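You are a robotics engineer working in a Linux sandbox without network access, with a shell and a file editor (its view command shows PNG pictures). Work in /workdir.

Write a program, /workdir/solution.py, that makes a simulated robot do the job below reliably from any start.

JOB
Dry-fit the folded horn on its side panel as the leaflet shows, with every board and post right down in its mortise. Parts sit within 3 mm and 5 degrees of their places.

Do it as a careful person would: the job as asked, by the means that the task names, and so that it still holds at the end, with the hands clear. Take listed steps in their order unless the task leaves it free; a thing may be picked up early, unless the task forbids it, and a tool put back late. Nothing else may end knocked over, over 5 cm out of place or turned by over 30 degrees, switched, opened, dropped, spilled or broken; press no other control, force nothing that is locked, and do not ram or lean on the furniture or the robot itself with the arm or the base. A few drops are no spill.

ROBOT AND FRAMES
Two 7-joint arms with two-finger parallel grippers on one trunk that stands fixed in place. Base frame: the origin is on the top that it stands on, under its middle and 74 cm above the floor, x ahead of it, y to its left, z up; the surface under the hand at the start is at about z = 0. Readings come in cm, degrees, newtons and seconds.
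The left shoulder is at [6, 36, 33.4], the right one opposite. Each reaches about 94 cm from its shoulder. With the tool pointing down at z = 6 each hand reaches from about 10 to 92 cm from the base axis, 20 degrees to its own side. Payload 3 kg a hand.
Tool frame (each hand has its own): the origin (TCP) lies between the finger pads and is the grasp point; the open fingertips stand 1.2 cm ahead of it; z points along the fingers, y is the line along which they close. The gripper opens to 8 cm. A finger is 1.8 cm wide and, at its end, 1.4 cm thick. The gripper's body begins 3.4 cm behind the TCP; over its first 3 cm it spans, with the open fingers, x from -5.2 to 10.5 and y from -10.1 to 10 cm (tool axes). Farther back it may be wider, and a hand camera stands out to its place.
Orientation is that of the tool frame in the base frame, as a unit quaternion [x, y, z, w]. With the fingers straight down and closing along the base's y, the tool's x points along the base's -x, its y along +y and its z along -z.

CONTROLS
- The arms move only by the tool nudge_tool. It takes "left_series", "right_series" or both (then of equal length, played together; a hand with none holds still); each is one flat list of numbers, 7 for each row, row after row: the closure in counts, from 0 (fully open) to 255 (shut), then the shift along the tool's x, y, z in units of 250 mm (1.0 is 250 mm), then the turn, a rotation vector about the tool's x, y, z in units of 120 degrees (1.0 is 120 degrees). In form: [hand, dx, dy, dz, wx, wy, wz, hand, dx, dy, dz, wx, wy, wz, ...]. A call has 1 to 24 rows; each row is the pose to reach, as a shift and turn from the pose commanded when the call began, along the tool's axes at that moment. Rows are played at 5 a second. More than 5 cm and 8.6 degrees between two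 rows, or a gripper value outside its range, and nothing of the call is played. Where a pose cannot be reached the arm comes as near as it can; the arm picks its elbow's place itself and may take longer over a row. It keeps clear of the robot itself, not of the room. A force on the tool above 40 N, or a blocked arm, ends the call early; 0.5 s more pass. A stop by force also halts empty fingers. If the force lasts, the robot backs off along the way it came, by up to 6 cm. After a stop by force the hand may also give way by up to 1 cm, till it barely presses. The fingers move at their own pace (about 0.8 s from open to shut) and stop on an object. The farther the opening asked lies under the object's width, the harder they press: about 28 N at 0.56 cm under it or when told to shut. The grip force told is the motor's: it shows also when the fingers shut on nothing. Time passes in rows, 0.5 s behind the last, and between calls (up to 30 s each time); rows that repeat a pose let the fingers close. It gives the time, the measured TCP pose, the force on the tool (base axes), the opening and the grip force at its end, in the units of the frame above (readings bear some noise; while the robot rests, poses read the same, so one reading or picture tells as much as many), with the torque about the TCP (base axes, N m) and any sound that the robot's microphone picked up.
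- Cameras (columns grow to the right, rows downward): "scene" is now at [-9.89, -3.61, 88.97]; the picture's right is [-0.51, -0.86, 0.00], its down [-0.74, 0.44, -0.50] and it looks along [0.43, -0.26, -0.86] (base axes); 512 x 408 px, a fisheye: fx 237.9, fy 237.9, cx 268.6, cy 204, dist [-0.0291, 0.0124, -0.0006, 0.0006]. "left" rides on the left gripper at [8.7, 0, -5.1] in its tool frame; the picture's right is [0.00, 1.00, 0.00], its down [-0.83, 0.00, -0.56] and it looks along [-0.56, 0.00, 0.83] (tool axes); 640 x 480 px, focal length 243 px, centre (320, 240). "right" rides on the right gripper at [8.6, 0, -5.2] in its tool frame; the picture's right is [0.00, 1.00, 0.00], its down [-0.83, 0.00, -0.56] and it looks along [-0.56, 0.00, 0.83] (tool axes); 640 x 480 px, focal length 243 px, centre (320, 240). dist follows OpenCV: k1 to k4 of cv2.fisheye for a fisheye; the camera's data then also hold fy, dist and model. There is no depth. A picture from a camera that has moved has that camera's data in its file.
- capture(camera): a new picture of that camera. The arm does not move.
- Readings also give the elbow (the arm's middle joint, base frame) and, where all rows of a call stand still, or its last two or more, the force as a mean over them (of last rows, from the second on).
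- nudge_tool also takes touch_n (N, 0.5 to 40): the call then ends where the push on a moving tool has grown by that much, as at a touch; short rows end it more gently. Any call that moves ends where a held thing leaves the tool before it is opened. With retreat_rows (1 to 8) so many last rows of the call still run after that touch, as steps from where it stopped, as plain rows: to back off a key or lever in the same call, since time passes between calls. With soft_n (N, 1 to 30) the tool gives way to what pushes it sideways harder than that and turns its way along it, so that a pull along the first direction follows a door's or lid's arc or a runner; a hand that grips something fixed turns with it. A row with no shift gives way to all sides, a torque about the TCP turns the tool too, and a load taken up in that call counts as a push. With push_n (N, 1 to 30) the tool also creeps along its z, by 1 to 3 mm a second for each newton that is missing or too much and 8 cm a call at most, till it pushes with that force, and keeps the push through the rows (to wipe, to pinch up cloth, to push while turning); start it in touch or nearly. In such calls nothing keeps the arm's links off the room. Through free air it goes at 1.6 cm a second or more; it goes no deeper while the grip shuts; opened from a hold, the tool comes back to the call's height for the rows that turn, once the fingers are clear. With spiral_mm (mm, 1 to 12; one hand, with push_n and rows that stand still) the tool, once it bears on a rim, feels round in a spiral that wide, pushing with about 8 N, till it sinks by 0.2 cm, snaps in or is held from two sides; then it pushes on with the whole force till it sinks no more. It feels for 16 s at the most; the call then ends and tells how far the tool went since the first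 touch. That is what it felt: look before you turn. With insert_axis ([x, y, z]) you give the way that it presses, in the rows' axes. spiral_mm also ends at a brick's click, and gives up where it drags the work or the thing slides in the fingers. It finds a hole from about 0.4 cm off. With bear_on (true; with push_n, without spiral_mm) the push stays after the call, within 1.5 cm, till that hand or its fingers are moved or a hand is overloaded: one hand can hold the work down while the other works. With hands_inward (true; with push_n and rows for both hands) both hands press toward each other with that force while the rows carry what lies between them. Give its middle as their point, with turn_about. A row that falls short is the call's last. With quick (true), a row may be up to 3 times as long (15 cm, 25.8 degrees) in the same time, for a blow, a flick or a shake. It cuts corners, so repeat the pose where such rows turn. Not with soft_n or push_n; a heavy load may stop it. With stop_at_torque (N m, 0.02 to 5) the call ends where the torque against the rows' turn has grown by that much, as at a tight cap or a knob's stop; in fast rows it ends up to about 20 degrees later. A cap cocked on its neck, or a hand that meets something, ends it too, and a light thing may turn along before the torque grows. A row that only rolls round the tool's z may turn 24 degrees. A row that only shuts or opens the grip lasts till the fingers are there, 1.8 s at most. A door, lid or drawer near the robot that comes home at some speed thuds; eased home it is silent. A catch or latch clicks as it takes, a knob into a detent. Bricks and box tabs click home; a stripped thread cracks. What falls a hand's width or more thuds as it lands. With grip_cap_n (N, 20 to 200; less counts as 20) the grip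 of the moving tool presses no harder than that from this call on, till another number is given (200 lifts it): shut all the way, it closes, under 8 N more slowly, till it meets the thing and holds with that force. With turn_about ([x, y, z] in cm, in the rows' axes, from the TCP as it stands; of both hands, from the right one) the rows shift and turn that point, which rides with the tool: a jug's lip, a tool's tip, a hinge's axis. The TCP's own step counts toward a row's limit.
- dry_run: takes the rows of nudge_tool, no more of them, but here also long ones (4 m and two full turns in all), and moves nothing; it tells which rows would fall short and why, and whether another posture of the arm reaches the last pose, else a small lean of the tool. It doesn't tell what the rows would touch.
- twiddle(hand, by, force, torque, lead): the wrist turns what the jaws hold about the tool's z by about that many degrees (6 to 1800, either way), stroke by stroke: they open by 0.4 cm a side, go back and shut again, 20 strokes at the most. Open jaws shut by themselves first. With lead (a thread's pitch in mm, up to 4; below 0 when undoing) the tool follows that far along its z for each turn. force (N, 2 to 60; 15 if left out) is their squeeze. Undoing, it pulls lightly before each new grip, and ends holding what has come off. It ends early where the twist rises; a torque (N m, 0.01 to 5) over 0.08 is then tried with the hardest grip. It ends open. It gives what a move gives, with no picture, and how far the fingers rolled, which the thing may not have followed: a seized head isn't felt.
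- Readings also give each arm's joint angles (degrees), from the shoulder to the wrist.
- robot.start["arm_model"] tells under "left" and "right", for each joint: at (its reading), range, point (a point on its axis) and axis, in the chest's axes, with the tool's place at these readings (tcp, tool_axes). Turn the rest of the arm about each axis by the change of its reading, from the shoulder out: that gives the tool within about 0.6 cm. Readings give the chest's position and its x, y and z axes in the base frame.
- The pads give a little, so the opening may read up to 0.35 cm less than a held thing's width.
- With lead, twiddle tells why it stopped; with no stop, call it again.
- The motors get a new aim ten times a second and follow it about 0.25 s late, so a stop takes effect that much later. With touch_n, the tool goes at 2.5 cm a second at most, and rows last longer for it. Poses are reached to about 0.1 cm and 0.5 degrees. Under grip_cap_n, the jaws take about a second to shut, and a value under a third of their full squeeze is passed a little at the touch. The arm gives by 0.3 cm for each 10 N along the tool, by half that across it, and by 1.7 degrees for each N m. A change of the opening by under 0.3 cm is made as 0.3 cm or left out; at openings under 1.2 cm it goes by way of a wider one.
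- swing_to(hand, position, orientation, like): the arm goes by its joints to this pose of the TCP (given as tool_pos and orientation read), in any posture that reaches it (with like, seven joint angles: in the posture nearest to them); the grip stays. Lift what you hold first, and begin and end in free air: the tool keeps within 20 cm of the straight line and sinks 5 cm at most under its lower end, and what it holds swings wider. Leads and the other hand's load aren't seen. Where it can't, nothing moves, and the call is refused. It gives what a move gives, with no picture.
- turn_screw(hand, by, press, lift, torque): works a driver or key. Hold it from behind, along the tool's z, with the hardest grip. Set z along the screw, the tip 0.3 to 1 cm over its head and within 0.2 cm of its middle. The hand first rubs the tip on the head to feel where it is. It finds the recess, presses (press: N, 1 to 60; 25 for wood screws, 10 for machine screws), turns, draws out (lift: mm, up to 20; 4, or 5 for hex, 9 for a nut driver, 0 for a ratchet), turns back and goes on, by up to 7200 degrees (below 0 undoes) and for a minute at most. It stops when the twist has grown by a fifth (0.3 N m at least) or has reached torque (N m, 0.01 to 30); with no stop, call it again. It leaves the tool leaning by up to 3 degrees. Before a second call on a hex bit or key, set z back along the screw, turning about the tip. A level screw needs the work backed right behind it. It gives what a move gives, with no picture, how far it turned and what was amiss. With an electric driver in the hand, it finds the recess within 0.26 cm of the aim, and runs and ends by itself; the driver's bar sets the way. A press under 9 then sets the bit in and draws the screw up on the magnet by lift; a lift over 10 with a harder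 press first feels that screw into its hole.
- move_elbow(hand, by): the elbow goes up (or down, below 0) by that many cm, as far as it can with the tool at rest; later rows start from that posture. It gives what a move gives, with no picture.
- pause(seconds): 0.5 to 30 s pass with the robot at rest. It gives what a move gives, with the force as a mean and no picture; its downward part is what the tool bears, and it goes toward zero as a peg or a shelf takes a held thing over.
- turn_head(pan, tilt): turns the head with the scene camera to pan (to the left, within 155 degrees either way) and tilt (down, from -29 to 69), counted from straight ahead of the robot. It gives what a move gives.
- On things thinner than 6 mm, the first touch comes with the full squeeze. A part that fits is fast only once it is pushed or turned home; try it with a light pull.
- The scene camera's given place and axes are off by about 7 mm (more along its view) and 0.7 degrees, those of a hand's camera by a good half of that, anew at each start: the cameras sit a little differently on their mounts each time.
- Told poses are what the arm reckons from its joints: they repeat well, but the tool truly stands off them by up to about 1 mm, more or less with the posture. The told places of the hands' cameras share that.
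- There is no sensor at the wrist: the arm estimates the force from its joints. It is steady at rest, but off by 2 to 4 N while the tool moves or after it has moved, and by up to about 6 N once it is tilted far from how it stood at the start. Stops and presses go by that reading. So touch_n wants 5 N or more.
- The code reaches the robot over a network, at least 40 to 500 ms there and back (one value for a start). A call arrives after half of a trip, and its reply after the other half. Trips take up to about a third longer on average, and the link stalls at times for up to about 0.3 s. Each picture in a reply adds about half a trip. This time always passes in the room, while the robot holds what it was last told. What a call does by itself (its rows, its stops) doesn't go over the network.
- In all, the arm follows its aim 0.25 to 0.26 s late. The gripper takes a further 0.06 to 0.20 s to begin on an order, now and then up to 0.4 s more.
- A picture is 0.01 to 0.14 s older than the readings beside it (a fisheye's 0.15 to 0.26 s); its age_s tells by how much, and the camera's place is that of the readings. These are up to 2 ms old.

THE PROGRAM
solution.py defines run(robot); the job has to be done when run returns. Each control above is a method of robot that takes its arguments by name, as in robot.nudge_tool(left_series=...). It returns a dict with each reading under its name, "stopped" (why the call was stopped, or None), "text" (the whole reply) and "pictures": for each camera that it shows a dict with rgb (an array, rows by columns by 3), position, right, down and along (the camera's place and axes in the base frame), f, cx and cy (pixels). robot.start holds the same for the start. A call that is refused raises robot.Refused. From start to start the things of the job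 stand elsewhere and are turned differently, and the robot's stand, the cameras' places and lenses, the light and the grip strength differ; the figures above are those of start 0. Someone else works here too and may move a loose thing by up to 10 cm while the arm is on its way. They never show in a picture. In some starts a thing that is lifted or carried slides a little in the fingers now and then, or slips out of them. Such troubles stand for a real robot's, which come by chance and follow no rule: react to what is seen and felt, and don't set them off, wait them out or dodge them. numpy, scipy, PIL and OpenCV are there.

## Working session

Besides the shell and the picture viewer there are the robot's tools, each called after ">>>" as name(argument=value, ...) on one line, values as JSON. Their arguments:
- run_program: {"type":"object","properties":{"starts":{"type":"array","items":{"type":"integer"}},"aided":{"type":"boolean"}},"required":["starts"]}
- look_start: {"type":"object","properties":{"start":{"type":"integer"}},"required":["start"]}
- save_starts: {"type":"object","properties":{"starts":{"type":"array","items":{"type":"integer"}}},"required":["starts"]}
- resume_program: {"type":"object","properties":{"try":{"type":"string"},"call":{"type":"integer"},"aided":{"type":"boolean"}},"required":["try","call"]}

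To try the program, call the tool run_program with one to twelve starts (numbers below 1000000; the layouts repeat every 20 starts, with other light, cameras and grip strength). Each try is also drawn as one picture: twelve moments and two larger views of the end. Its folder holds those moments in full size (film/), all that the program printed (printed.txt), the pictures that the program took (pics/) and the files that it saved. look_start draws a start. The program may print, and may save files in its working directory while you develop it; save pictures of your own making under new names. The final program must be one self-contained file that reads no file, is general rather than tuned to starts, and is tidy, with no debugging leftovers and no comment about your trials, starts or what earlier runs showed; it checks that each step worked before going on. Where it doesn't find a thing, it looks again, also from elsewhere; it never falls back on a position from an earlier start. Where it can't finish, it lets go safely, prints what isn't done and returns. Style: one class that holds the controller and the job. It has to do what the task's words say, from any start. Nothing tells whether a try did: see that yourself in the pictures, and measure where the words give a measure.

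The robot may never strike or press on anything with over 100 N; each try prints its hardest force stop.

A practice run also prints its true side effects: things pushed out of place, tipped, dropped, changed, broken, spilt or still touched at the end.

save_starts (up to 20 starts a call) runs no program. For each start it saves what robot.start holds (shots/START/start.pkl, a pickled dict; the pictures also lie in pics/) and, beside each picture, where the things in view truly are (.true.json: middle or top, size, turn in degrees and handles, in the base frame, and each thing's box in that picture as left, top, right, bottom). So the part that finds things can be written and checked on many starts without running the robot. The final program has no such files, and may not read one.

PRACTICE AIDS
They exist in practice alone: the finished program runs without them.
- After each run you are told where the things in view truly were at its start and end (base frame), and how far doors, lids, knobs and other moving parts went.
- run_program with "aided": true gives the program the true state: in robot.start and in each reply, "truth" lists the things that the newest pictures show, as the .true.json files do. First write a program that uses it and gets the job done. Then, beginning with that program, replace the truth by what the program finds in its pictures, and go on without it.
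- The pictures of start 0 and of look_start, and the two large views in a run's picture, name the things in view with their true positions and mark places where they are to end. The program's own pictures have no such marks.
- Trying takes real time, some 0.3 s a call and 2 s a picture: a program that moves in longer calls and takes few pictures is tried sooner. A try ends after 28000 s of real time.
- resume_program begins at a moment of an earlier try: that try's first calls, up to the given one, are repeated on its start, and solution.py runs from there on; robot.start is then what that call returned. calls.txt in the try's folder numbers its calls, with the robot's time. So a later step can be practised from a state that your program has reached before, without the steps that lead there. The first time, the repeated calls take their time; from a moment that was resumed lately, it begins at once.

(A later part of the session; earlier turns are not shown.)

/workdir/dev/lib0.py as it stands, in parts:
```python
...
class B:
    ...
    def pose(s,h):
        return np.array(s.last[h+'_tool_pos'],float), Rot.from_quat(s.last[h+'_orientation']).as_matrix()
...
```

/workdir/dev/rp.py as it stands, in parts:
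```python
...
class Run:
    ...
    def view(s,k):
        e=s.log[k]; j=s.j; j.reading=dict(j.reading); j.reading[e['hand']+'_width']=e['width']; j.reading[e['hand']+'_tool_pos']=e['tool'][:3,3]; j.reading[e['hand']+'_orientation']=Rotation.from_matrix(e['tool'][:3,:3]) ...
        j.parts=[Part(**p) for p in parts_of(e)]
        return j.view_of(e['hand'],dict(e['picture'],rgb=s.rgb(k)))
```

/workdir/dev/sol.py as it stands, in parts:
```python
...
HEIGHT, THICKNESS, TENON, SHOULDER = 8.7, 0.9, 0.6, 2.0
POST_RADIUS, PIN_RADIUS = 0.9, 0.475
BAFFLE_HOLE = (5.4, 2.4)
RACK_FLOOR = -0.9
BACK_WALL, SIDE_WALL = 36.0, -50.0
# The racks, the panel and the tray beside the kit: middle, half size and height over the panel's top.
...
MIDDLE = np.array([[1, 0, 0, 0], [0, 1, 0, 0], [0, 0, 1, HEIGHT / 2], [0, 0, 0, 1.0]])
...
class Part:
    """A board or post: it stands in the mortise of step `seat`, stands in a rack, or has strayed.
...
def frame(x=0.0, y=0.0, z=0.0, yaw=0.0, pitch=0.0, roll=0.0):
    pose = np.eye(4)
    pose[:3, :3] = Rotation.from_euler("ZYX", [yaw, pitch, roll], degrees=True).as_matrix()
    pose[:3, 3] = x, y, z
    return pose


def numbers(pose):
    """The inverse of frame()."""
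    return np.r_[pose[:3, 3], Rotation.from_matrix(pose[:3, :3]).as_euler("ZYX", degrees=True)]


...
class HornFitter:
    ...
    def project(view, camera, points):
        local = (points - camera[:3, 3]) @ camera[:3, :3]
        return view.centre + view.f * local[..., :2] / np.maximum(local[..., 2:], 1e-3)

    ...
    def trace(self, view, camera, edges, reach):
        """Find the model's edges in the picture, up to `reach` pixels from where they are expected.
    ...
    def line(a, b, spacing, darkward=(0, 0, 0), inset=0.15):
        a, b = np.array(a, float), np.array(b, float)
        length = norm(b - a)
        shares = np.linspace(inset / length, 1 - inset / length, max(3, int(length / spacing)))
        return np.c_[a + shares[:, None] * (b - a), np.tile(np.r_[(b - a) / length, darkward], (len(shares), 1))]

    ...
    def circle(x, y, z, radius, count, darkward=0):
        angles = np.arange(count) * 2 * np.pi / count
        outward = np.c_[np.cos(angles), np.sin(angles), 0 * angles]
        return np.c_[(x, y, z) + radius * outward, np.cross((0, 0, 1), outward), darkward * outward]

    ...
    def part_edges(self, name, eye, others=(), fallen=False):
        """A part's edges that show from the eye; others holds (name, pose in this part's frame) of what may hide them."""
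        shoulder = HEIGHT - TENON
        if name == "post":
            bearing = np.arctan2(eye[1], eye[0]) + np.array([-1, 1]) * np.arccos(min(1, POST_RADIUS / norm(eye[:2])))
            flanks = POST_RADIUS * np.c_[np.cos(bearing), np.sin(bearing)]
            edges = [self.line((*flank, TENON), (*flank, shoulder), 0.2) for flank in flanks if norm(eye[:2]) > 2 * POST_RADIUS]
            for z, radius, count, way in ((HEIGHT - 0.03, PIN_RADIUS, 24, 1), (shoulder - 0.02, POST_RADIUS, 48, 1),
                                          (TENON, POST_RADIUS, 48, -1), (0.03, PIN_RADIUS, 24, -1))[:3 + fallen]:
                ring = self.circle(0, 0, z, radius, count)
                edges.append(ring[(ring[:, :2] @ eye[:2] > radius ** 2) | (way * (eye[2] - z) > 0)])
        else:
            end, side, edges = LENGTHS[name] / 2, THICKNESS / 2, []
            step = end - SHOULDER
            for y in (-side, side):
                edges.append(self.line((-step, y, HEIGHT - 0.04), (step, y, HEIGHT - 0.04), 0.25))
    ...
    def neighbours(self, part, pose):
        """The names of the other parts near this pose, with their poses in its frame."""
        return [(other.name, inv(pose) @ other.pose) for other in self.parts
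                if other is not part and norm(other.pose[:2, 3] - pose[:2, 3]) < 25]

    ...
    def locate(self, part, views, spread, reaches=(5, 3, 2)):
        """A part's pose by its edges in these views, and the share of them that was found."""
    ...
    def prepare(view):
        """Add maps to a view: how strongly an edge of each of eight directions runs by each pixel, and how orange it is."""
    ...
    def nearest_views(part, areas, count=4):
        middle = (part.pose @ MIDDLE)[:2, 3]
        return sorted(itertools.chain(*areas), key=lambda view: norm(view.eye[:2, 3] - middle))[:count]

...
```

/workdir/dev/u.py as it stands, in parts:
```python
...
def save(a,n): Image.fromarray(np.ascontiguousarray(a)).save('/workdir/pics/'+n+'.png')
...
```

```bash
cd /workdir/dev; sed -n 1190,1556p sol.py
```

```text
        """Lift the held part over everything else, carry it to the goal and lower it till its foot is 3 cm over the panel."""
        load = self.load
        hand, outline = load.hand, apply(load.pose, self.corners(load.part.name))
        if not self.move(hand, [raised(self.aim[hand], 4.5)], step=0.6, rest=0):
            return False
        height = self.panel[hand][2, 3] + HEIGHT - TENON + SLIDE_ROOM + goal[2, 3] - foot
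        over_start, over_goal = at_height(self.aim[hand], max(height, self.aim[hand][2, 3])), at_height(goal, height)
        rows = (self.rows(self.aim[hand], [over_start], 4.8) + [over_start]
                + self.rows(over_start, self.route(hand, over_start, over_goal, outline), 4.8, 8.3) + [over_goal]
                + self.rows(over_goal, [raised(goal, TENON + 3.0)], 4.8))
        return self.cruise(hand, rows + rows[-1:])

    def bring(self, seat):
        """Take the held part to its seat, till its foot is just above the rim."""
        load = self.load
        hand = load.hand
        aside, seat = frame(*self.panel[hand][:3, :3] @ self.side_step(load.part, seat)), self.panel[hand] @ seat
        for _ in range(3):
            arrived = self.fly(aside @ seat @ inv(load.pose), seat[2, 3])
            self.check_load()
            if arrived:
                break
        else:
            raise Unfinished(f"the way of the {load.part.name} is blocked")
        for _ in range(3):
            tool = seat @ inv(load.pose)
            arrived = self.move(hand, [raised(aside @ tool, TENON + 0.9), raised(tool, TENON + 0.4)], step=0.5, touch_n=12)
            self.check_load()
            if arrived:
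                break

    def insert(self, seat):
        """Feel the tenon into its slot and press it home; returns how high its foot came to stand, or None."""
        load = self.load
        hand, way, roomy = load.hand, 1, self.in_rack(seat) and load.part.name != "post"
        seat = self.panel[hand] @ seat
        for along, across in sorted(TRIALS, key=lambda trial: roomy and trial[0] != 0 and trial[1] == 0):
            aim = seat @ frame(way * along, across)
            self.move(hand, [raised(aim @ inv(load.pose), TENON + 0.3)], step=0.3, rest=2)
            lag = 0.7 * numbers(inv(aim) @ self.tool(hand) @ load.pose)
            tool = aim @ frame(-lag[0], -lag[1], 0, -lag[3]) @ inv(load.pose)
            self.move(hand, [raised(tool, TENON + 0.15)])
            self.move(hand, [raised(tool, -0.45)], step=0.15, rest=3, touch_n=22)
            pitch = self.check_load()
            height = (inv(seat) @ self.tool(hand) @ load.pose)[2, 3]
            self.note("insert", way * along, across, numbers(inv(seat) @ self.tool(hand) @ load.pose), self.reading[hand + "_wrist_force"])
            if height < 0.22:
                return height
            if (along, across) == TRIALS[0] and pitch < 0:
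                way = -1
            self.move(hand, [raised(self.tool(hand), TENON + 0.5)], step=0.3)
        return None

    def withdraw(self, hand, opening, way=(0, 0, 1)):
        """Open the fingers where they are and draw them clear."""
        self.move(hand, [self.tool(hand)])
        self.grip(hand, opening)
        if self.load and self.load.hand == hand:
            self.load = None
        self.move(hand, [raised(self.aim[hand], 4.5, way)], step=0.6, rest=0)
        self.move(hand, [aloft(raised(self.aim[hand], 3, way))], rest=0)

    def put(self, plan):
        """Set the held part into the plan's slot or mortise and see that it stands; one that won't go in is put back."""
        part, hand = self.load.part, plan.hand
        self.note("plan", part.name, hand, plan.how)
        self.bring(plan.seat)
        height = self.insert(plan.seat)
        if height is None and not part.stray:
            self.bring(part.pose)
            self.insert(part.pose)
        self.withdraw(hand, plan.openings[1 if height is not None or part.stray else 0])
        if height is None:
            raise Astray
        in_rack = self.in_rack(plan.seat)
        part.pose, part.stray = raised(plan.seat, min(height, 0.0) * in_rack), False
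        part.seat = None if in_rack else self.open_steps()[0]
        if np.abs(numbers(inv(part.pose) @ self.inspect(part, hand, plan.turn))[:3]).max() > 0.45:
            raise Astray

    # ---------------------------------------------------------------- strays

    def untried(self, part, how):
        """Whether this way of handling a part has not yet been tried where it lies."""
        return not any(how == other and norm((pose - part.pose)[:3] @ MIDDLE[:, 3]) < 0.8 for other, pose in self.tried)

    def targets(self, part):
        """Where a stray part can go: its mortise if its turn has come, or a rack."""
        step = self.open_steps()[0]
        return [self.seat_pose(step)] * (STEPS[step][0] == part.name) + self.slots_for(part.name)

    def carry(self, part, plan):
        self.take(part, plan)
        self.put(plan)

    def carries(self, part):
        """Ways to carry off a stray part that can be gripped by its top as it stands."""
        if lean(part.pose) < 50 and (part.name == "post" or part.pose[2, 1] < 0.08):
            for target in self.targets(part):
                for plan in itertools.islice(self.plans(part, part.pose, target), 12):
                    how = "take", plan.hand, plan.turn, round(plan.grasp[0, 3] / 2)
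                    if self.untried(part, how):
                        yield how, functools.partial(self.carry, part, plan)

    def pinches(self, part, pose):
        """Ways to pinch a part that lies at this pose by its edges, and to hold it up for the other hand."""
        name, spots = part.name, []
        tips = 0.1 - self.girth(name) / 2
        if name == "post":
            spots = [(frame(0, 0, 1.9, roll) @ frame(y=tips, roll=-90) @ frame(z=0.9 * np.sin(np.radians(abs(roll))), yaw=90), 2 * POST_RADIUS, 180)
                     for roll in (0, 20, -20)]
        else:
            spots = [(frame(end * (LENGTHS[name] / 2 - 0.85), tips, HEIGHT / 2, roll=-90), HEIGHT - 2 * TENON, turn)
                     for end in (1, -1) for turn in (0, 180)]
            if LENGTHS[name] < FULL_OPENING:
                spots.append((frame(0, tips, 1.9, roll=-90) @ frame(yaw=90), LENGTHS[name], 180))
        if not self.free_above(part, pose):
            return
        hands = sorted(HANDS, key=lambda hand: self.polar(hand, (self.panel[hand] @ pose)[:3, 3])[0])
        for flip, tilt, (spot, width, turn) in itertools.product((0, 180), (0, 12, -12, 24, -24), spots):
            lying, opening = turned(pose, 0, 0, 0, 0, flip), min(FULL_OPENING, width + 1.0)
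            grasp = spot @ frame(pitch=tilt) @ frame(z=1.2 + 0.9 * np.tan(np.radians(abs(tilt))), yaw=turn) @ DOWN
            for hand in hands if self.gripper_fits(part, lying @ grasp, opening, 0.35) else ():
                tool = self.panel[hand] @ lying @ grasp
                for x, y in itertools.product((16, 11, 21), (10, 0)) if self.reachable(hand, tool) and self.reachable(hand, aloft(tool)) else ():
                    air = frame(self.panel[hand][0, 3] + x, y, HAND_OVER_HEIGHT, 180 * (hand == "right"), 0, 45) @ inv(MIDDLE)
                    if self.reachable(hand, air @ grasp) and self.can_carry(hand, tool, air @ grasp, apply(inv(grasp), self.corners(name))):
                        yield SimpleNamespace(hand=hand, lying=lying, flip=flip, grasp=grasp, width=width, opening=opening,
                                              air=inv(self.panel[hand]) @ air)

    def passes(self, part):
        """Ways to pinch a lying part up with one hand and pass it to the other, which sets it down upright."""
        for pinch in self.pinches(part, part.pose) if lean(part.pose) > 50 else ():
            how = "pinch", pinch.hand, *np.round((pinch.lying @ pinch.grasp)[:2, 3] / 3), *np.round((pinch.lying @ pinch.grasp)[:2, 0])
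            giver = KDTree(apply(pinch.grasp, np.vstack([BODY, self.fingers(pinch.width)])))

            def apart(grasp):
                return giver.query(apply(grasp, np.vstack([BODY[::3], self.fingers(3.0)])), distance_upper_bound=1.9)[0].min() > 1.9

            known, part.opening = part.opening, part.opening * (-1 if pinch.flip else 1)
            plans = (next(self.plans(part, pinch.air, target, [self.other(pinch.hand)], apart), None) for target in self.targets(part))
            plan = next(filter(None, plans), None) if self.untried(part, how) else None
            part.opening = known
            if plan:
                yield how, functools.partial(self.pass_on, part, pinch, plan)

    def pass_on(self, part, pinch, plan):
        self.pinch_up(part, pinch)
        self.take_over(part, pinch, plan)
        self.put(plan)

    def pinch_up(self, part, pinch):
        hand = pinch.hand
        self.note("pinch", part.name, hand, pinch.flip, numbers(pinch.lying @ pinch.grasp @ DOWN))
        self.engage(hand)
        self.opening[hand], part.pose, part.opening = FULL_OPENING, pinch.lying, part.opening * (-1 if pinch.flip else 1)
        x, y, z = (part.pose @ pinch.grasp)[:3, 3]
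        yaw = numbers(part.pose @ pinch.grasp @ DOWN)[3]
        poses = [self.viewpoint(hand, *apply(frame(x, y, yaw=yaw), (0, aside, 0))[:2], max(z + 10, 13), yaw, 10) for aside in (4, -4, 0)]
        views = [self.look(hand) for pose in poses if pose is not None and self.travel(hand, pose)]
        pose, share = self.locate(part, views, (0.3, 0.3, 0.3, 1.5, 1.5, 2)) if views else (part.pose, 0)
        self.note("near", numbers(inv(part.pose) @ pose), share)
        if share < 0.45:
            raise Astray
        part.pose = pinch.lying = pose
        tool, up = self.panel[hand] @ pose @ pinch.grasp, (self.panel[hand] @ pose)[:3, 1]
        self.opening[hand] = pinch.opening
        above = raised(tool, self.girth(part.name) + 0.7, up)
        self.travel(hand, at_height(above, self.aim[hand][2, 3]))
        if self.move(hand, [above], step=0.5, rest=2, touch_n=10):
            tool = frame(*0.7 * (self.aim[hand] - self.tool(hand))[:3, 3]) @ tool
            self.move(hand, [raised(tool, self.girth(part.name) + 0.3, up)])
            self.move(hand, [tool], step=0.2, rest=2, touch_n=8)
        short = (self.tool(hand) - tool)[:3, 3] @ up
        if short < 0.45:
            self.move(hand, [self.tool(hand)])
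            self.grip(hand, 0.0)
        self.note("pinched", short, self.width(hand))
        if short >= 0.45 or abs(self.width(hand) - pinch.width) > 0.25:
            self.withdraw(hand, pinch.opening)
            raise Astray
        held = inv(self.tool(hand)) @ self.panel[hand] @ pose
        self.load = SimpleNamespace(part=part, hand=hand, pose=held)
        self.move(hand, [raised(self.aim[hand], 8)], step=0.6)
        if abs(self.width(hand) - pinch.width) < 0.25:
            self.travel(hand, self.panel[hand] @ pinch.air @ inv(held), CARRY_HEIGHT + 3, apply(held, self.corners(part.name)), 3.0)
        part.pose = inv(self.panel[hand]) @ self.tool(hand) @ held
        if abs(self.width(hand) - pinch.width) > 0.25:
            self.load = None
            raise Astray

    def take_over(self, part, pinch, plan):
        """Grip a part that the other hand holds up; if that fails, it is laid down again."""
        hand, giver = plan.hand, pinch.hand
        self.opening[hand], self.parked[hand] = FULL_OPENING / 2, False
        poses = (self.panel[hand] @ part.pose @ frame(0, aside, 11) @ self.grasp_pose(plan.turn, offset, tilt)
                 for offset, tilt in ((0, 15), (0, 0), (3, 15), (-3, 0)) for aside in (-5, 0, -2.5))
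        poses = itertools.islice((pose for pose in poses if self.reachable(hand, pose)), 2)
        views = [self.look(hand) for pose in poses if self.travel(hand, pose)]
        held = part.pose
        sags = [Part(part.name, held @ pinch.grasp @ frame(pitch=sag) @ inv(pinch.grasp)) for sag in range(-12, 13, 3)]
        self.parts.remove(part)
        fits = [self.locate(sag, views, (0.4, 0.4, 0.3, 2, 1.5, 1), (8, 5, 3, 2)) for sag in sags] if views else [(held, 0)]
        self.parts.append(part)
        part.pose, share = max(fits, key=lambda fit: fit[1])
        self.note("in air", numbers(inv(held) @ part.pose), share)
        if share > 0.4 and self.close_in(part, plan):
            self.withdraw(giver, pinch.opening, (self.panel[giver] @ part.pose)[:3, 1])
            self.park(giver)
            self.take_up(part, hand)
            return
        self.park(hand)
        tool = self.panel[giver] @ pinch.lying @ inv(self.load.pose)
        self.travel(giver, raised(tool, 8), CARRY_HEIGHT + 3, apply(self.load.pose, self.corners(part.name)), 3.0)
        self.move(giver, [tool], step=0.5, touch_n=8)
        self.withdraw(giver, pinch.opening)
        raise Astray

    def tippings(self, part):
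        """Ways to straddle the top of a leaning board and tip it up about its foot."""
        x, y, z, yaw, pitch, roll = numbers(part.pose)
        if part.name == "post" or not 4.5 < roll < 50:
            return
        opening = (THICKNESS + 1.2 * np.sin(np.radians(roll))) / np.cos(np.radians(roll)) + 0.9
        upright, reach = frame(x, y, z - THICKNESS / 2 * np.sin(np.radians(roll)), yaw, pitch), LENGTHS[part.name] / 2 - 0.5
        for offset, turn in itertools.product(sorted(np.linspace(-reach, reach, 15), key=abs), (0, 180)):
            grasp, how = self.grasp_pose(turn, offset, 0, TENON * (abs(offset) > reach - 1.5)), ("tip", round(abs(offset) / 3))
            point = grasp[:3, 3] - (0, 0, 0.5)
            tools = [frame(*apply(frame(x, y, z, yaw, pitch, roll * share), point) - apply(upright, point)) @ upright @ grasp
                     for share in (1, 0.67, 0.33)] + [upright @ grasp]
            if self.untried(part, how) and all(self.gripper_fits(part, tool, opening) for tool in tools):
                for hand in sorted(HANDS, key=self.parked.get):
                    if all(self.reachable(hand, self.panel[hand] @ tool) for tool in (tools[0], tools[-1], raised(tools[0], 10))):
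                        yield how, functools.partial(self.tip_up, hand, [self.panel[hand] @ tool for tool in tools], opening)

    def tip_up(self, hand, tools, opening):
        self.engage(hand)
        self.opening[hand] = opening
        if (self.travel(hand, raised(tools[0], 3), CARRY_HEIGHT) and self.move(hand, tools[:1], step=0.4, touch_n=10)
                and self.move(hand, tools[1:] + [raised(tools[-1], -0.5)], step=0.25, rest=3, touch_n=12)):
            self.grip(hand, 0.0)
            self.move(hand, [raised(tools[-1], -0.75)], step=0.1, rest=2, touch_n=8)
        self.withdraw(hand, opening)

    def drags(self, part):
        """Ways to draw a lying board with the fingertips to where it can be pinched."""
        if part.name == "post" or lean(part.pose) < 50 or not self.free_above(part, part.pose):
            return
        points = apply(part.pose, self.bulk(part.name, 0.45))
        rim = points[np.isin(self.bulk(part.name, 0.45)[:, 2], (0.45, HEIGHT - 0.45))]
        for distance, bearing in itertools.product((3, 5, 8, 12, 18), range(0, 360, 45)):
            way = frame(yaw=bearing)[:3, 0]
            steps = [way * step for step in np.arange(1, distance + 1.1, 1.0)]
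            if (not self.untried(part, ("drag", bearing))
                    or any(self.hits(points + step + (0, 0, 0.5), 0.1, part) or self.intrusion(points + step) > 1
                           or (self.ground(rim + step) > np.maximum(rim[:, 2] + 0.3, self.ground(rim))).any() for step in steps)
                    or not next(self.pinches(part, raised(part.pose, distance, way)), None)):
                continue
            for (x, z), tilt, turn in itertools.product(((0, 0), (0, 2), (0, -2), (2.5, 0), (-2.5, 0), (0, 3.2), (0, -3.2)), (0, 15), range(0, 360, 45)):
                tip = apply(part.pose, (x, THICKNESS / 2, HEIGHT / 2 + z))
                tools = [frame(*tip + step, turn, tilt) @ frame(z=1.5) @ DOWN for step in (0, steps[len(steps) // 2], steps[-1])]
                for hand in sorted(HANDS, key=self.parked.get) if all(self.gripper_fits(part, tool, 0.0) for tool in tools) else ():
                    if all(self.reachable(hand, self.panel[hand] @ tool) for tool in tools + [raised(tools[0], 15)]):
                        yield ("drag", bearing), functools.partial(self.drag, hand, self.panel[hand] @ tools[0], self.panel[hand][:3, :3] @ steps[-1])

    def drag(self, hand, start, shift):
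        self.engage(hand)
        self.opening[hand] = 0.0
        if self.travel(hand, raised(start, 9), CARRY_HEIGHT):
            self.move(hand, [raised(start, -1.5)], step=0.5, touch_n=7)
            self.move(hand, [frame(*shift) @ self.aim[hand]], step=max(0.3, norm(shift) / 22), push_n=10)
            self.aim[hand] = self.tool(hand)
        self.withdraw(hand, 0.0)

    def remedy(self, strays):
        """The first thing not yet tried that brings one of the strays nearer to its place: the part, a name for it and the deed."""
        return next(((part, how, deed) for ways in (self.carries, self.passes, self.tippings, self.drags)
                     for part in strays for how, deed in ways(part)), None)

    def make_room(self, strays):
        """Put the part that was fitted last back into a rack, if the fitted parts are what keeps the hands from a stray."""
        parts, seated = self.parts, [part for part in self.parts if part.seat is not None]
        self.parts = [part for part in parts if part not in seated]
        helps = seated and self.remedy(strays)
        self.parts = parts
        if helps:
            part = max(seated, key=lambda part: part.seat)
            plan = next((plan for slot in self.slots_for(part.name) for plan in self.plans(part, part.pose, slot)), None)
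            if plan:
                self.note("MAKE ROOM", part.name)
                self.carry(part, plan)
                return True
        return False

    # ---------------------------------------------------------------- the job

    def do_step(self):
        """Take the next step's part from its rack to its mortise, if there is a way."""
        step = self.open_steps()[0]
        for part in self.parts:
            if part.name == STEPS[step][0] == "baffle" and not part.stray:
                self.face_baffle(part)
        part, plans = self.itinerary(step) or (None, [])
        for plan in plans:
            self.carry(part, plan)
        return bool(plans)

    def tidy(self):
        """Do one thing that brings a stray part nearer to its place, if there is one."""
        strays = sorted((part for part in self.parts if part.stray), key=lambda part: -(part.pose @ MIDDLE)[2, 3])
        remedy = self.remedy(strays)
        if not remedy:
            return bool(strays) and self.make_room(strays)
        part, how, deed = remedy
        self.note("REMEDY", part.name, how)
        self.tried.append((how, part.pose))
        deed()
        return True

    def assemble(self):
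        """Go through the steps, and take stock after each mishap and at the end."""
        further_looks = [(STATIONS[1], 0.0), (STATIONS[0], -8.0), (STATIONS[0], 8.0), (STATIONS[1], 0.0)]
        self.take_stock(STATIONS[0])
        for _ in range(MOST_MOVES):
            if not self.open_steps():
                return
            try:
                if not self.tidy():
                    if not (self.missing() and further_looks) and self.do_step():
                        if self.open_steps():
                            continue
                    elif further_looks:
                        self.take_stock(*further_looks.pop(0))
                        continue
                    else:
                        break
            except Astray:
                self.note("ASTRAY")
                for hand in HANDS:
                    if not self.parked[hand]:
                        self.move(hand, [aloft(self.aim[hand])], step=1.0, touch_n=12)
            self.take_stock(STATIONS[0])
        raise Unfinished("no way was found to go on" + "".join(f", the {name} is not in sight" for name in self.missing()))

    def let_go(self):
        """Set down whatever is still held, and take both hands away."""
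        if self.load:
            hand = self.load.hand
            self.move(hand, [at_height(self.aim[hand], 2.0)], step=0.5, touch_n=8)
            self.withdraw(hand, min(FULL_OPENING, self.width(hand) + 2 * FINGER_GAPS[-1]))
        for hand in HANDS:
            self.park(hand)

    def run(self):
        try:
            rough = self.find_panel()
            for hand in sorted(HANDS, key=self.parked.get):
                self.calibrate(hand, rough)
            self.assemble()
            print("All boards and posts are down in their mortises.")
        except (Unfinished, self.robot.Refused) as trouble:
            print(f"Stopped: {trouble}. Not fitted: {', '.join(STEPS[step][0] for step in self.open_steps())}.")
        self.let_go()


def run(robot):
    HornFitter(robot).run()
```

```bash
cd /workdir/dev; cat t_find.py; echo ------; cat t_find2.py; echo -----; cat t_dbg2.py; echo -----; cat rp.py; echo ----; cat res.py; cat xa.py; cat last.sh n.sh; nproc; ls ../runs | tail -40
```

```text
import sys,time
from rp import *
TRUE = {"spine board": "spine", "deflector board": "deflector", "baffle board": "baffle", "beech brace post": "post"}
def areas_of(r,groups):
    return [[r.j.prepare(r.view(k)) for k in g] for g in groups]
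def report(r,ks):
    j=r.j; truth={}
    for k in ks:
        h=r.log[k]['hand']
        for t in r.log[k]['truth']:
            n=TRUE.get(t['name'],t['name'])
            if n in LENGTHS: truth[(n,tuple(np.round(np.array(t['centre'])/2)))]=(n,apply(inv(j.panel[h]),t['centre']),t['yaw'],t['tilt'])
    out=[]
    for p in j.parts:
        c=(p.pose@MIDDLE)[:3,3]; near=[t for t in truth.values() if t[0]==p.name]
        if not near: out.append(p.name[:3]+':?'); continue
        t=min(near,key=lambda t:norm(t[1]-c)); e=norm(t[1]-c)
        if e>0.3 or p.stray: out.append(f"{p.name[:3]}:{'S' if p.stray else ''} err {(c-t[1]).round(2)} lean {lean(p.pose):.0f}/{t[3]}")
    return out
def groups_of(r):
    out=[]
    for k in range(1,len(r.log)):
        if r.log[k]['by'].startswith('look_a'):
            if out and out[-1][-1]==k-1 and r.log[k-1]['hand']==r.log[k]['hand'] and len(out[-1])<4: out[-1].append(k)
            else: out.append([k])
    return out
if __name__=='__main__':
  for run in sys.argv[1:]:
    r=Run(run); r.verbose=len(sys.argv)==2; G=groups_of(r)[:2]
    t=time.time(); A=areas_of(r,G); r.j.parts=[]; r.j.find_parts(A)
    print(run,G,dict(r.j.missing()),report(r,sum(G,[])),round(time.time()-t,1),flush=True)
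------
from t_find import *
for run,ks in (('011_start15',(26,27,28)),('011_start2',(75,76,77)),('012_start40',(76,77,78)),('012_start48',(69,70,71)),('012_start48',(82,83,84))):
    r=Run(run); r.verbose=False; A=areas_of(r,[ks]); j=r.j
    h=r.log[ks[0]]['hand']; c=np.mean([v.eye[:2,3] for v in A[0]],0)
    far=[p for p in j.parts if abs(p.pose[1,3]-c[1])>17]; j.parts=[p for p in j.parts if p not in far]
    names=[p.name for p in j.parts]
    real=j.missing; farc=Counter(p.name for p in far); j.missing=lambda: real()-farc
    lines=[]; j.note=lambda *a: lines.append(a)
    t=time.time(); j.find_parts(A)
    print(run,c.round(0),[(a[1][:3],round(a[3],2)) for a in lines if a[0]=='check'],'\n   ',[(a[1],a[2].round(1),round(a[3],2)) for a in lines if a[0]=='found'],dict(j.missing()),report(r,ks),round(time.time()-t,1),flush=True)
-----
import sys
from t_find import *
run,name,G=sys.argv[1],sys.argv[2],eval(sys.argv[3])
r=Run(run); r.verbose=False; A=areas_of(r,G); j=r.j; 
h=r.log[G[0][0]]['hand']
T=[(apply(inv(j.panel[h]),t['centre']).round(1),t['yaw'],t['tilt']) for t in r.log[G[0][0]]['truth'] if TRUE.get(t['name'],t['name'])==name]; print(T)
j.parts=[p for p in j.parts if p.name!=name or p.seat is not None and len(sys.argv)<5]
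for views in A:
    n=0
    for sc,nm,pose in sorted(j.guesses(views),key=lambda g:-g[0]):
        gs=Part(nm,pose)
        if gs.name==name and n<8:
            n+=1; room=j.has_room(gs)
            p,sh=j.locate(gs,j.nearest_views(gs,A),(0.5,0.5,0.5,3,1.5,4),(4,3,2)); print(round(sc,2),room,numbers(gs.pose@MIDDLE).round(1),numbers(p@MIDDLE).round(1),round(sh,2))
-----
import pickle,glob,os,numpy as np,cv2
from PIL import Image
from sol import *
from u import save,mont
from old import parts_of,slots_of
np.set_printoptions(suppress=True,precision=3,linewidth=200)
class Run:
    def __init__(s,name,cls=None):
        s.dir='/workdir/runs/'+name; d=pickle.load(open(s.dir+'/log.pkl','rb')); s.d=d; s.log=[None]+d['log']
        s.files=[None]+sorted((f for f in glob.glob(s.dir+'/pics/*.png') if not os.path.basename(f).startswith('000')),key=lambda f:int(os.path.basename(f).split('_')[0]))
        st=dict(d['start']); st['pictures']=pickle.load(open('/workdir/shots/0/start.pkl','rb'))['pictures']
        class R: start=st
        class J(cls or HornFitter):
            def note(self,*a):
                if s.verbose: print(*a)
        s.verbose=True
        s.j=J(R); s.j.mount=dict(d['mount']); s.j.panel=dict(d['panel'])
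    def rgb(s,k): return np.array(Image.open(s.files[k]).convert('RGB'))
    def view(s,k):
        e=s.log[k]; j=s.j; j.reading=dict(j.reading); j.reading[e['hand']+'_width']=e['width']; j.reading[e['hand']+'_tool_pos']=e['tool'][:3,3]; j.reading[e['hand']+'_orientation']=Rotation.from_matrix(e['tool'][:3,:3]).as_quat()
        j.parts=[Part(**p) for p in parts_of(e)]
        return j.view_of(e['hand'],dict(e['picture'],rgb=s.rgb(k)))
----
"""res.py RUN K SCRIPT : solution.py that resumes RUN at its picture K and runs SCRIPT's go(job)."""
import sys,pickle,base64,numpy as np
from old import parts_of,slots_of
run,k,script=sys.argv[1],int(sys.argv[2]),sys.argv[3]
d=pickle.load(open(f'/workdir/runs/{run}/log.pkl','rb')); e=d['log'][k-1]
calls=[l.split() for l in open(f'/workdir/runs/{run}/calls.txt')]
caps=[int(c[0]) for c in calls if c[-1]=='capture']
call=caps[len(caps)-len(d['log'])+k-1]
st=dict(start={k:v for k,v in d['start'].items() if k!='truth'},mount=d['mount'],panel=d['panel'],parts=parts_of(e),hand=e['hand'],aim=e['aim'],width=e['width'],
        slots=e['slots'] if 'step' not in e else slots_of(d))
s=open('sol.py').read(); s=s[:s.index('\n\ndef run(robot):')]
s+=open('wrap.py').read()
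s+=f"\n\nimport base64\nSTATE=pickle.loads(base64.b64decode({base64.b64encode(pickle.dumps(st))!r}))\n"+open(script).read()
open('/workdir/solution.py','w').write(s); print('call',call)
def go(job):
    try:
        job.assemble(); print("DONE")
    except (Unfinished, job.robot.Refused) as trouble:
        print("Stopped", trouble)
    job.let_go()
cd /workdir; R=$(ls -t runs | head -1); echo $R; cat runs/$R/notes.txt | grep -v "${1:-zzzz}" | cut -c1-${2:-260}
# n.sh RUN FROM TO [width]: notes between pictures
awk -v a=$2 -v b=$3 '{match($0,/#[0-9]+/); k=substr($0,RSTART+1,RLENGTH-1)+0; if (k>=a && k<=b) print}' /workdir/runs/$1/notes.txt | grep -v "truth\|in hand\|carry\| check \| tuck\|calibration" | sed 's/stopped in row/row/; s/the force on the tool changed by as much as was asked.*/touch/; s/; the commanded.*//' | tr -s ' ' | cut -c1-${4:-150}
2
008_start2
008_start3
008_start4
008_start5
008_start7
009_start15
010_start11
010_start3
010_start4
010_start7
011_start15
011_start2
011_start23
011_start24
011_start27
011_start31
012_start40
012_start41
012_start42
012_start43
012_start44
012_start45
012_start46
012_start47
012_start48
012_start49
013_start43
014_start2
015_start40
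015_start43
015_start48
016_start40
016_start43
016_start48
017_start40
018_start2
019_start50
019_start51
019_start52
019_start53
```

```bash
cd /workdir/dev; time python3 t_find2.py; ./n.sh 019_start52 70 120 130 | head -40
```

```text
011_start15 [-3. 26.] [('end', np.float64(0.12)), ('def', np.float64(0.91)), ('pos', np.float64(0.85))] 
    [('long divider', array([-0.2, 30.8,  1. , -0.7,  0.2, 89.6]), np.float64(0.93)), ('end board', array([  -0.1,   34.5,    0.1, -180. ,   -0.2,   90.1]), np.float64(0.89))] {} ['lon:S err [ 0.15 -0.08  0.1 ] lean 90/90', 'end:S err [ 0.25 -0.04  0.08] lean 90/90'] 3.7
011_start2 [ -3. -33.] [] 
    [('end board', array([  -0.2,  -29.1,    0.1, -179.1,    0.3,  -90.5]), np.float64(0.96))] {} ['end:S err [-0.02 -0.03  0.06] lean 90/90'] 1.7
012_start40 [-4. 15.] [('baf', np.float64(0.75)), ('med', np.float64(0.92)), ('pos', np.float64(0.81)), ('spi', np.float64(0.78)), ('lon', np.float64(0.88))] 
    [('end board', array([ -0.6,  14.9,   3.4, 180. ,  -1.7, -17.6]), np.float64(0.85))] {} ['end:S err [ 0.01 -0.04 -0.05] lean 18/18'] 2.3
012_start48 [-11.  10.] [('sho', np.float64(0.92)), ('pos', np.float64(0.86)), ('med', np.float64(0.93)), ('lon', np.float64(0.85)), ('spi', np.float64(0.88))] 
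    [('baffle', array([ -8.2,  17.1,   4.3, 122.4,   1.8,   1.1]), np.float64(0.93))] {} ['baf:S err [ 0.04  0.14 -0.03] lean 0/2'] 2.2
012_start48 [-3. 15.] [('pos', np.float64(0.85)), ('med', np.float64(0.9)), ('lon', np.float64(0.9)), ('spi', np.float64(0.65)), ('baf', np.float64(0.79))] 
    [('end board', array([ -0.1,  14.7,   3.5, 180. ,  -1.7, -14.9]), np.float64(0.89))] {} ['end:S err [ 0.   -0.07  0.08] lean 15/16'] 2.4
[465s #77] inspect post left [ 0.04 0.02 0.02 -0. 0. 0. ] 0.8
[474s #78] plan post left (300, 0, 0, 0, 2.7)
[474s #78] INJECT post 17
[484s #78] STOP left bring INJECTED DROP
[484s #78] ASTRAY
[624s #112] found post [ -5.49 -11.89 0.9 159. 21.65 90.3 ] 0.62
real	0m13.865s
user	0m13.510s
sys	0m0.205s
```

```bash
cd /workdir/dev; cat > t_post.py <<'E'
from t_find import *
r=Run('019_start52'); r.verbose=False
print([(k,r.log[k]['hand'][0]) for k in range(79,113)])
ks=[k for k in range(79,113)]
j=r.j; views={k:j.prepare(r.view(k)) for k in ks}
T=[t for k in ks for t in r.log[k]['truth'] if 'post' in t['name'] and t['tilt']>50][0]; print(T)
j.parts=[p for p in j.parts if p.seat is not None or not p.stray]
p=Part('post',frame(-5.49,-11.89,0.9,159,21.65,90.3)@inv(MIDDLE))
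V=j.nearest_views(p,[list(views.values())],6)
p.pose,sh=j.locate(p,V[:4],(0.5,0.5,0.5,3,1.5,4),(4,3,2)); print(numbers(p.pose@MIDDLE),sh)
ims=[]
for v in V:
    cam=inv(p.pose)@v.eye
    E=j.part_edges('post',cam[:3,3],j.neighbours(p,p.pose),True)
    pts,pix,ac,found=j.trace(v,cam,E,2)
    pr=j.project(v,cam,pts); ok=found&(np.abs(((pr-pix)*ac).sum(1))<0.8)
    c=j.project(v,cam,np.array([[0,0,4.35]]))[0].astype(int); S=4;H=55
    im=np.pad(np.clip(v.image,0,255).astype(np.uint8),((100,100),(100,100),(0,0)))[c[1]+100-H:c[1]+100+H,c[0]+100-H:c[0]+100+H]
    im=cv2.resize(im,None,fx=S,fy=S,interpolation=cv2.INTER_CUBIC)
    for q,o in zip(pr,ok): cv2.circle(im,tuple(((q-c+H+.5)*S).astype(int).tolist()),1,(0,255,0) if o else (0,0,255),-1)
    ims.append(im); print(len(pts),ok.sum())
Image.fromarray(np.vstack([np.hstack(ims[:3]),np.hstack(ims[3:])])).save('/workdir/pics/a.png')
E
python3 t_post.py
```

```text
[(79, 'l'), (80, 'l'), (81, 'l'), (82, 'l'), (83, 'l'), (84, 'l'), (85, 'l'), (86, 'l'), (87, 'r'), (88, 'r'), (89, 'r'), (90, 'r'), (91, 'r'), (92, 'r'), (93, 'r'), (94, 'r'), (95, 'r'), (96, 'r'), (97, 'r'), (98, 'l'), (99, 'l'), (100, 'l'), (101, 'l'), (102, 'l'), (103, 'l'), (104, 'l'), (105, 'l'), (106, 'l'), (107, 'l'), (108, 'l'), (109, 'l'), (110, 'r'), (111, 'r'), (112, 'r')]
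{'name': 'beech brace post', 'centre': [33.5, -33.8, 2.4], 'size': [1.8, 1.8, 8.7], 'yaw': 159.0, 'tilt': 90, 'foot_top_z': [1.3, 3.5]}
[ -5.564 -11.865   0.784 159.489  21.647  89.982] 0.5216741405082213
174 79
144 82
176 109
175 74
176 72
174 72
```

View /workdir/pics/a.png

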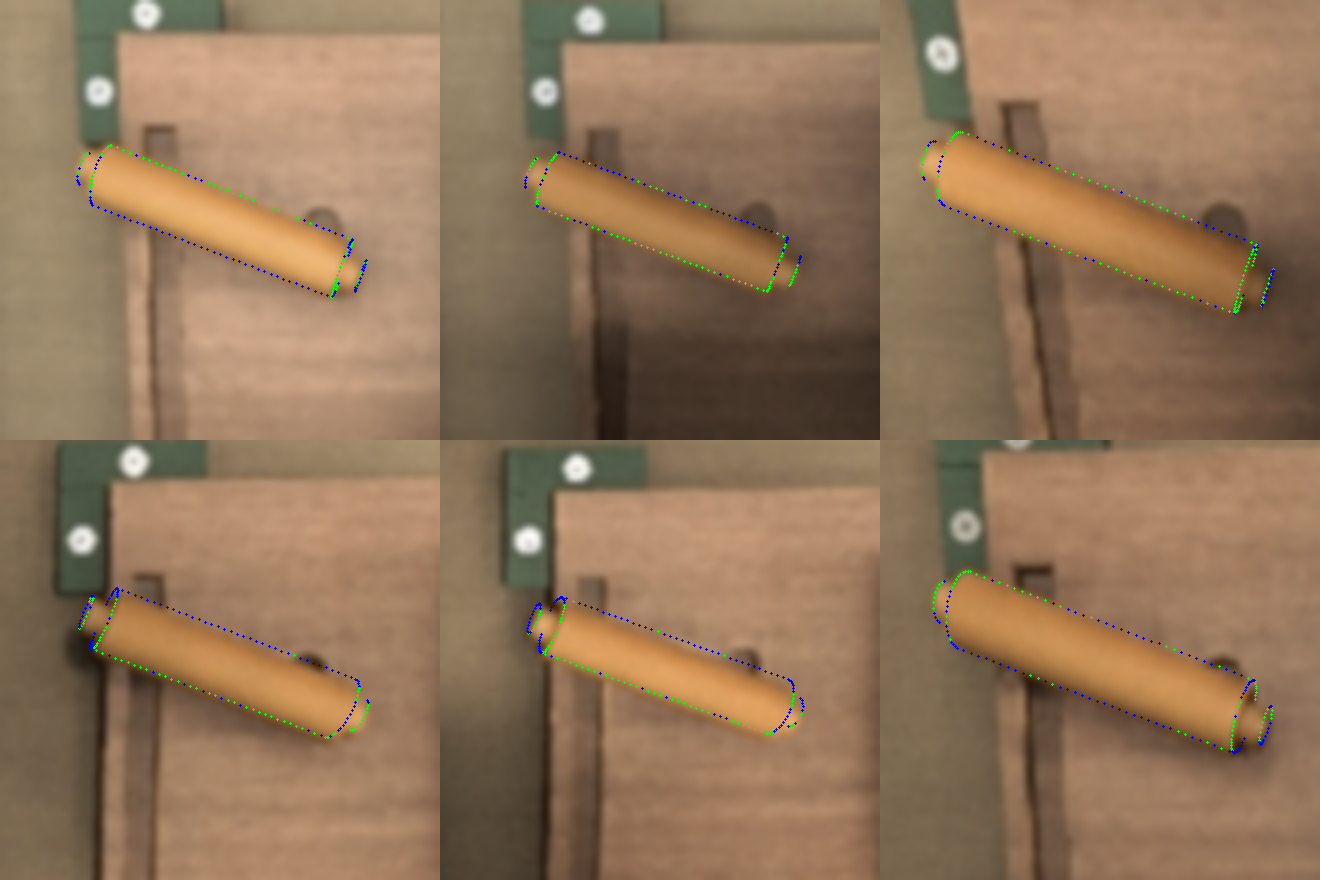

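```bash
cd /workdir/dev; cat > t_post.py <<'E'
from t_find import *
r=Run('019_start52'); r.verbose=False
ks=[k for k in range(79,113)]
j=r.j; views={k:j.prepare(r.view(k)) for k in ks}
j.parts=[p for p in j.parts if p.seat is not None or not p.stray]
p=Part('post',frame(-5.49,-11.89,0.9,159,21.65,90.3)@inv(MIDDLE))
for k in ks:
    T=[t for t in r.log[k]['truth'] if 'post' in t['name'] and t['tilt']>50]
    if T:
        q,sh=j.locate(p,[views[k]],(0.5,0.5,0.5,3,1.5,4),(4,3,2)); print(k,r.log[k]['hand'][0],T[0]['centre'],T[0]['yaw'],views[k].eye[:3,3].round(0),numbers(q@MIDDLE).round(2),round(sh,2))
E
python3 t_post.py
```

```text
79 l [33.5, -33.8, 2.4] 159.0 [ 0. 29. 33.] [ -5.49 -11.89   0.9  159.    21.65  90.3 ] 0.0
80 l [33.5, -33.8, 2.4] 159.0 [-3. 36. 30.] [ -5.49 -11.89   0.9  159.    21.65  90.3 ] 0.0
81 l [33.5, -33.8, 2.4] 159.0 [-3. 22. 30.] [ -5.51 -11.89   0.59 159.85  21.64  89.63] 0.38
82 l [33.5, -33.8, 2.4] 159.0 [-10.  29.  31.] [ -5.49 -11.89   0.9  159.    21.65  90.3 ] 0.0
83 l [33.5, -33.8, 2.4] 159.0 [ 0.  0. 33.] [ -6.04 -12.59  -1.18 162.35  21.6   99.34] 0.65
84 l [33.5, -33.8, 2.4] 159.0 [-3.  7. 30.] [ -5.56 -12.37   0.15 159.25  21.65  92.37] 0.47
85 l [33.5, -33.8, 2.4] 159.0 [-3. -7. 30.] [ -5.69 -11.94   0.42 161.96  21.61  93.03] 0.53
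86 l [33.5, -33.8, 2.4] 159.0 [-10.   0.  31.] [ -5.29 -12.4   -0.51 159.96  21.64  98.15] 0.55
87 r [33.5, -33.8, 2.4] 159.0 [  0. -29.  33.] [ -5.6  -11.19  -0.43 153.36  21.58  84.42] 0.48
88 r [33.5, -33.8, 2.4] 159.0 [ -3. -22.  30.] [ -5.57 -11.64   0.2  158.42  21.65  86.72] 0.59
89 r [33.5, -33.8, 2.4] 159.0 [-10. -29.  31.] [ -5.26 -11.06  -0.42 157.65  21.65  85.21] 0.51
90 r [33.5, -33.8, 2.4] 159.0 [  3. -24.  27.] [ -5.54 -11.71   0.52 156.48  21.64  87.73] 0.58
91 r [33.5, -33.8, 2.4] 159.0 [  3. -34.  27.] [ -5.4  -11.6    0.58 157.44  21.65  88.75] 0.61
92 r [33.5, -33.8, 2.4] 159.0 [ -8. -34.  27.] [ -5.29 -11.37   0.39 157.27  21.65  87.7 ] 0.61
93 r [33.5, -33.8, 2.4] 159.0 [ -8. -24.  26.] [ -5.34 -11.25  -0.42 156.61  21.64  83.59] 0.55
94 r [33.5, -33.8, 2.4] 159.0 [ 3.  5. 27.] [ -5.8  -12.29   0.12 159.6   21.65  92.65] 0.59
95 r [33.5, -33.8, 2.4] 159.0 [ 3. -5. 27.] [ -5.92 -12.09  -0.17 163.17  21.58  96.15] 0.57
96 r [33.5, -33.8, 2.4] 159.0 [-8. -5. 26.] [ -5.53 -11.96   0.28 159.3   21.65  93.98] 0.7
97 r [33.5, -33.8, 2.4] 159.0 [-8.  5. 26.] [ -5.52 -12.31   0.19 158.5   21.65  93.08] 0.65
98 l [33.5, -33.8, 2.4] 159.0 [ 3. 34. 27.] [ -5.49 -11.89   0.9  159.    21.65  90.3 ] 0.0
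99 l [33.5, -33.8, 2.4] 159.0 [ 3. 24. 27.] [ -5.49 -11.89   0.9  159.    21.65  90.3 ] 0.0
100 l [33.5, -33.8, 2.4] 159.0 [-8. 24. 27.] [ -5.49 -11.89   0.9  159.    21.65  90.3 ] 0.0
101 l [33.5, -33.8, 2.4] 159.0 [-8. 34. 27.] [ -5.49 -11.89   0.9  159.    21.65  90.3 ] 0.0
102 l [33.5, -33.8, 2.4] 159.0 [-8. 29. 33.] [ -5.49 -11.89   0.9  159.    21.65  90.3 ] 0.0
103 l [33.5, -33.8, 2.4] 159.0 [-11.  36.  30.] [ -5.49 -11.89   0.9  159.    21.65  90.3 ] 0.0
104 l [33.5, -33.8, 2.4] 159.0 [-11.  22.  30.] [ -5.54 -11.96   0.87 159.97  21.64  87.05] 0.82
105 l [33.5, -33.8, 2.4] 159.0 [-18.  29.  31.] [ -5.49 -11.89   0.9  159.    21.65  90.3 ] 0.0
106 l [33.5, -33.8, 2.4] 159.0 [-8.  0. 33.] [ -5.48 -12.38  -0.61 160.41  21.64  98.79] 0.65
107 l [33.5, -33.8, 2.4] 159.0 [-11.   7.  30.] [ -5.36 -12.27   0.22 158.61  21.65  92.3 ] 0.56
108 l [33.5, -33.8, 2.4] 159.0 [-11.  -7.  30.] [ -5.51 -11.89   0.51 158.86  21.65  92.49] 0.51
109 l [33.5, -33.8, 2.4] 159.0 [-18.   0.  31.] [ -5.17 -12.14   0.35 155.8   21.63  92.92] 0.58
110 r [33.5, -33.8, 2.4] 159.0 [ -8. -29.  33.] [ -5.45 -11.4    0.01 158.19  21.65  86.15] 0.53
111 r [33.5, -33.8, 2.4] 159.0 [-11. -22.  30.] [ -5.25 -11.47  -0.47 157.03  21.65  83.45] 0.58
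112 r [33.5, -33.8, 2.4] 159.0 [-18. -29.  31.] [ -4.95 -11.34  -0.22 158.88  21.65  86.92] 0.55
```

```bash
cd /workdir/dev; cat > t_post.py <<'E'
from t_find import *
import sol
r=Run('019_start52'); r.verbose=False
ks=[k for k in range(79,113)]
j=r.j; views={k:j.prepare(r.view(k)) for k in ks}
j.parts=[p for p in j.parts if p.seat is not None or not p.stray]
p=Part('post',frame(-5.49,-11.89,0.9,159,21.65,90.3)@inv(MIDDLE))
for R in (0.9,0.87,0.84,0.81,0.78):
  for T in (0.6,0.65,0.7):
    sol.POST_RADIUS=R; sol.TENON=T; out=[]
    for g in ((83,85,86,88),(90,93,95,96),(106,108,111,109)):
        q,sh=j.locate(p,[views[k] for k in g],(0.5,0.5,0.5,3,1.5,4),(4,3,2)); out.append((numbers(q@MIDDLE)[2].round(2).item(),round(float(sh),2)))
    print(R,T,out)
E
python3 t_post.py
```

```text
0.9 0.6 [(0.83, 0.5), (0.72, 0.48), (0.75, 0.5)]
0.9 0.65 [(0.84, 0.49), (0.65, 0.47), (0.77, 0.45)]
0.9 0.7 [(0.83, 0.44), (0.64, 0.42), (0.78, 0.4)]
0.87 0.6 [(0.86, 0.49), (0.78, 0.48), (0.79, 0.54)]
0.87 0.65 [(0.87, 0.47), (0.71, 0.49), (0.8, 0.49)]
0.87 0.7 [(0.85, 0.46), (0.68, 0.43), (0.93, 0.46)]
0.84 0.6 [(0.88, 0.49), (0.86, 0.53), (0.83, 0.59)]
0.84 0.65 [(0.88, 0.48), (0.78, 0.49), (0.86, 0.56)]
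0.84 0.7 [(0.87, 0.45), (0.74, 0.44), (0.98, 0.51)]
0.81 0.6 [(0.95, 0.49), (0.9, 0.54), (0.9, 0.61)]
0.81 0.65 [(0.95, 0.47), (0.86, 0.49), (0.95, 0.59)]
0.81 0.7 [(0.9, 0.41), (0.88, 0.47), (1.02, 0.57)]
0.78 0.6 [(1.01, 0.5), (0.95, 0.56), (0.95, 0.64)]
0.78 0.65 [(1.0, 0.5), (0.91, 0.51), (1.05, 0.64)]
0.78 0.7 [(1.06, 0.47), (0.9, 0.48), (1.05, 0.61)]
```

```bash
cd /workdir/dev; python3 - <<'E'
s=open('sol.py').read()
s=s.replace("""            flanks = POST_RADIUS * np.c_[np.cos(bearing), np.sin(bearing)]
            edges = [self.line((*flank, TENON), (*flank, shoulder), 0.2) for flank in flanks if norm(eye[:2]) > 2 * POST_RADIUS]
""","""            flanks = (POST_RADIUS - SHADED_FLANK * fallen) * np.c_[np.cos(bearing), np.sin(bearing)]
            edges = [self.line((*flank, TENON), (*flank, shoulder), 0.2 - 0.1 * fallen) for flank in flanks if norm(eye[:2]) > 2 * POST_RADIUS]
""")
s=s.replace("POST_RADIUS, PIN_RADIUS = 0.9, 0.475\n","POST_RADIUS, PIN_RADIUS = 0.9, 0.475\n# Shading makes a lying post look slimmer by this much on each side.\nSHADED_FLANK = 0.08\n")
open('sol.py','w').write(s)
E
cat > t_post.py <<'E'
from t_find import *
import sol
r=Run('019_start52'); r.verbose=False
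ks=[k for k in range(79,113)]
j=r.j; views={k:j.prepare(r.view(k)) for k in ks}
j.parts=[p for p in j.parts if p.seat is not None or not p.stray]
p=Part('post',frame(-5.49,-11.89,0.9,159,21.65,90.3)@inv(MIDDLE))
for R in (0.04,0.06,0.08,0.1,0.12):
    sol.SHADED_FLANK=R; out=[]
    for g in ((83,85,86,88),(90,93,95,96),(106,108,111,109),(96,95)):
        q,sh=j.locate(p,[views[k] for k in g],(0.5,0.5,0.5,3,1.5,4),(4,3,2)); out.append((numbers(q@MIDDLE)[2].round(2).item(),round(float(sh),2)))
    print(R,out)
E
python3 t_post.py
```

```text
0.04 [(0.85, 0.5), (0.76, 0.5), (0.82, 0.53), (0.72, 0.57)]
0.06 [(0.85, 0.48), (0.81, 0.53), (0.84, 0.57), (0.83, 0.63)]
0.08 [(0.89, 0.47), (0.84, 0.57), (0.9, 0.6), (0.89, 0.59)]
0.1 [(0.97, 0.47), (0.85, 0.59), (0.92, 0.62), (0.89, 0.63)]
0.12 [(0.94, 0.48), (0.84, 0.59), (0.92, 0.66), (0.89, 0.64)]
```

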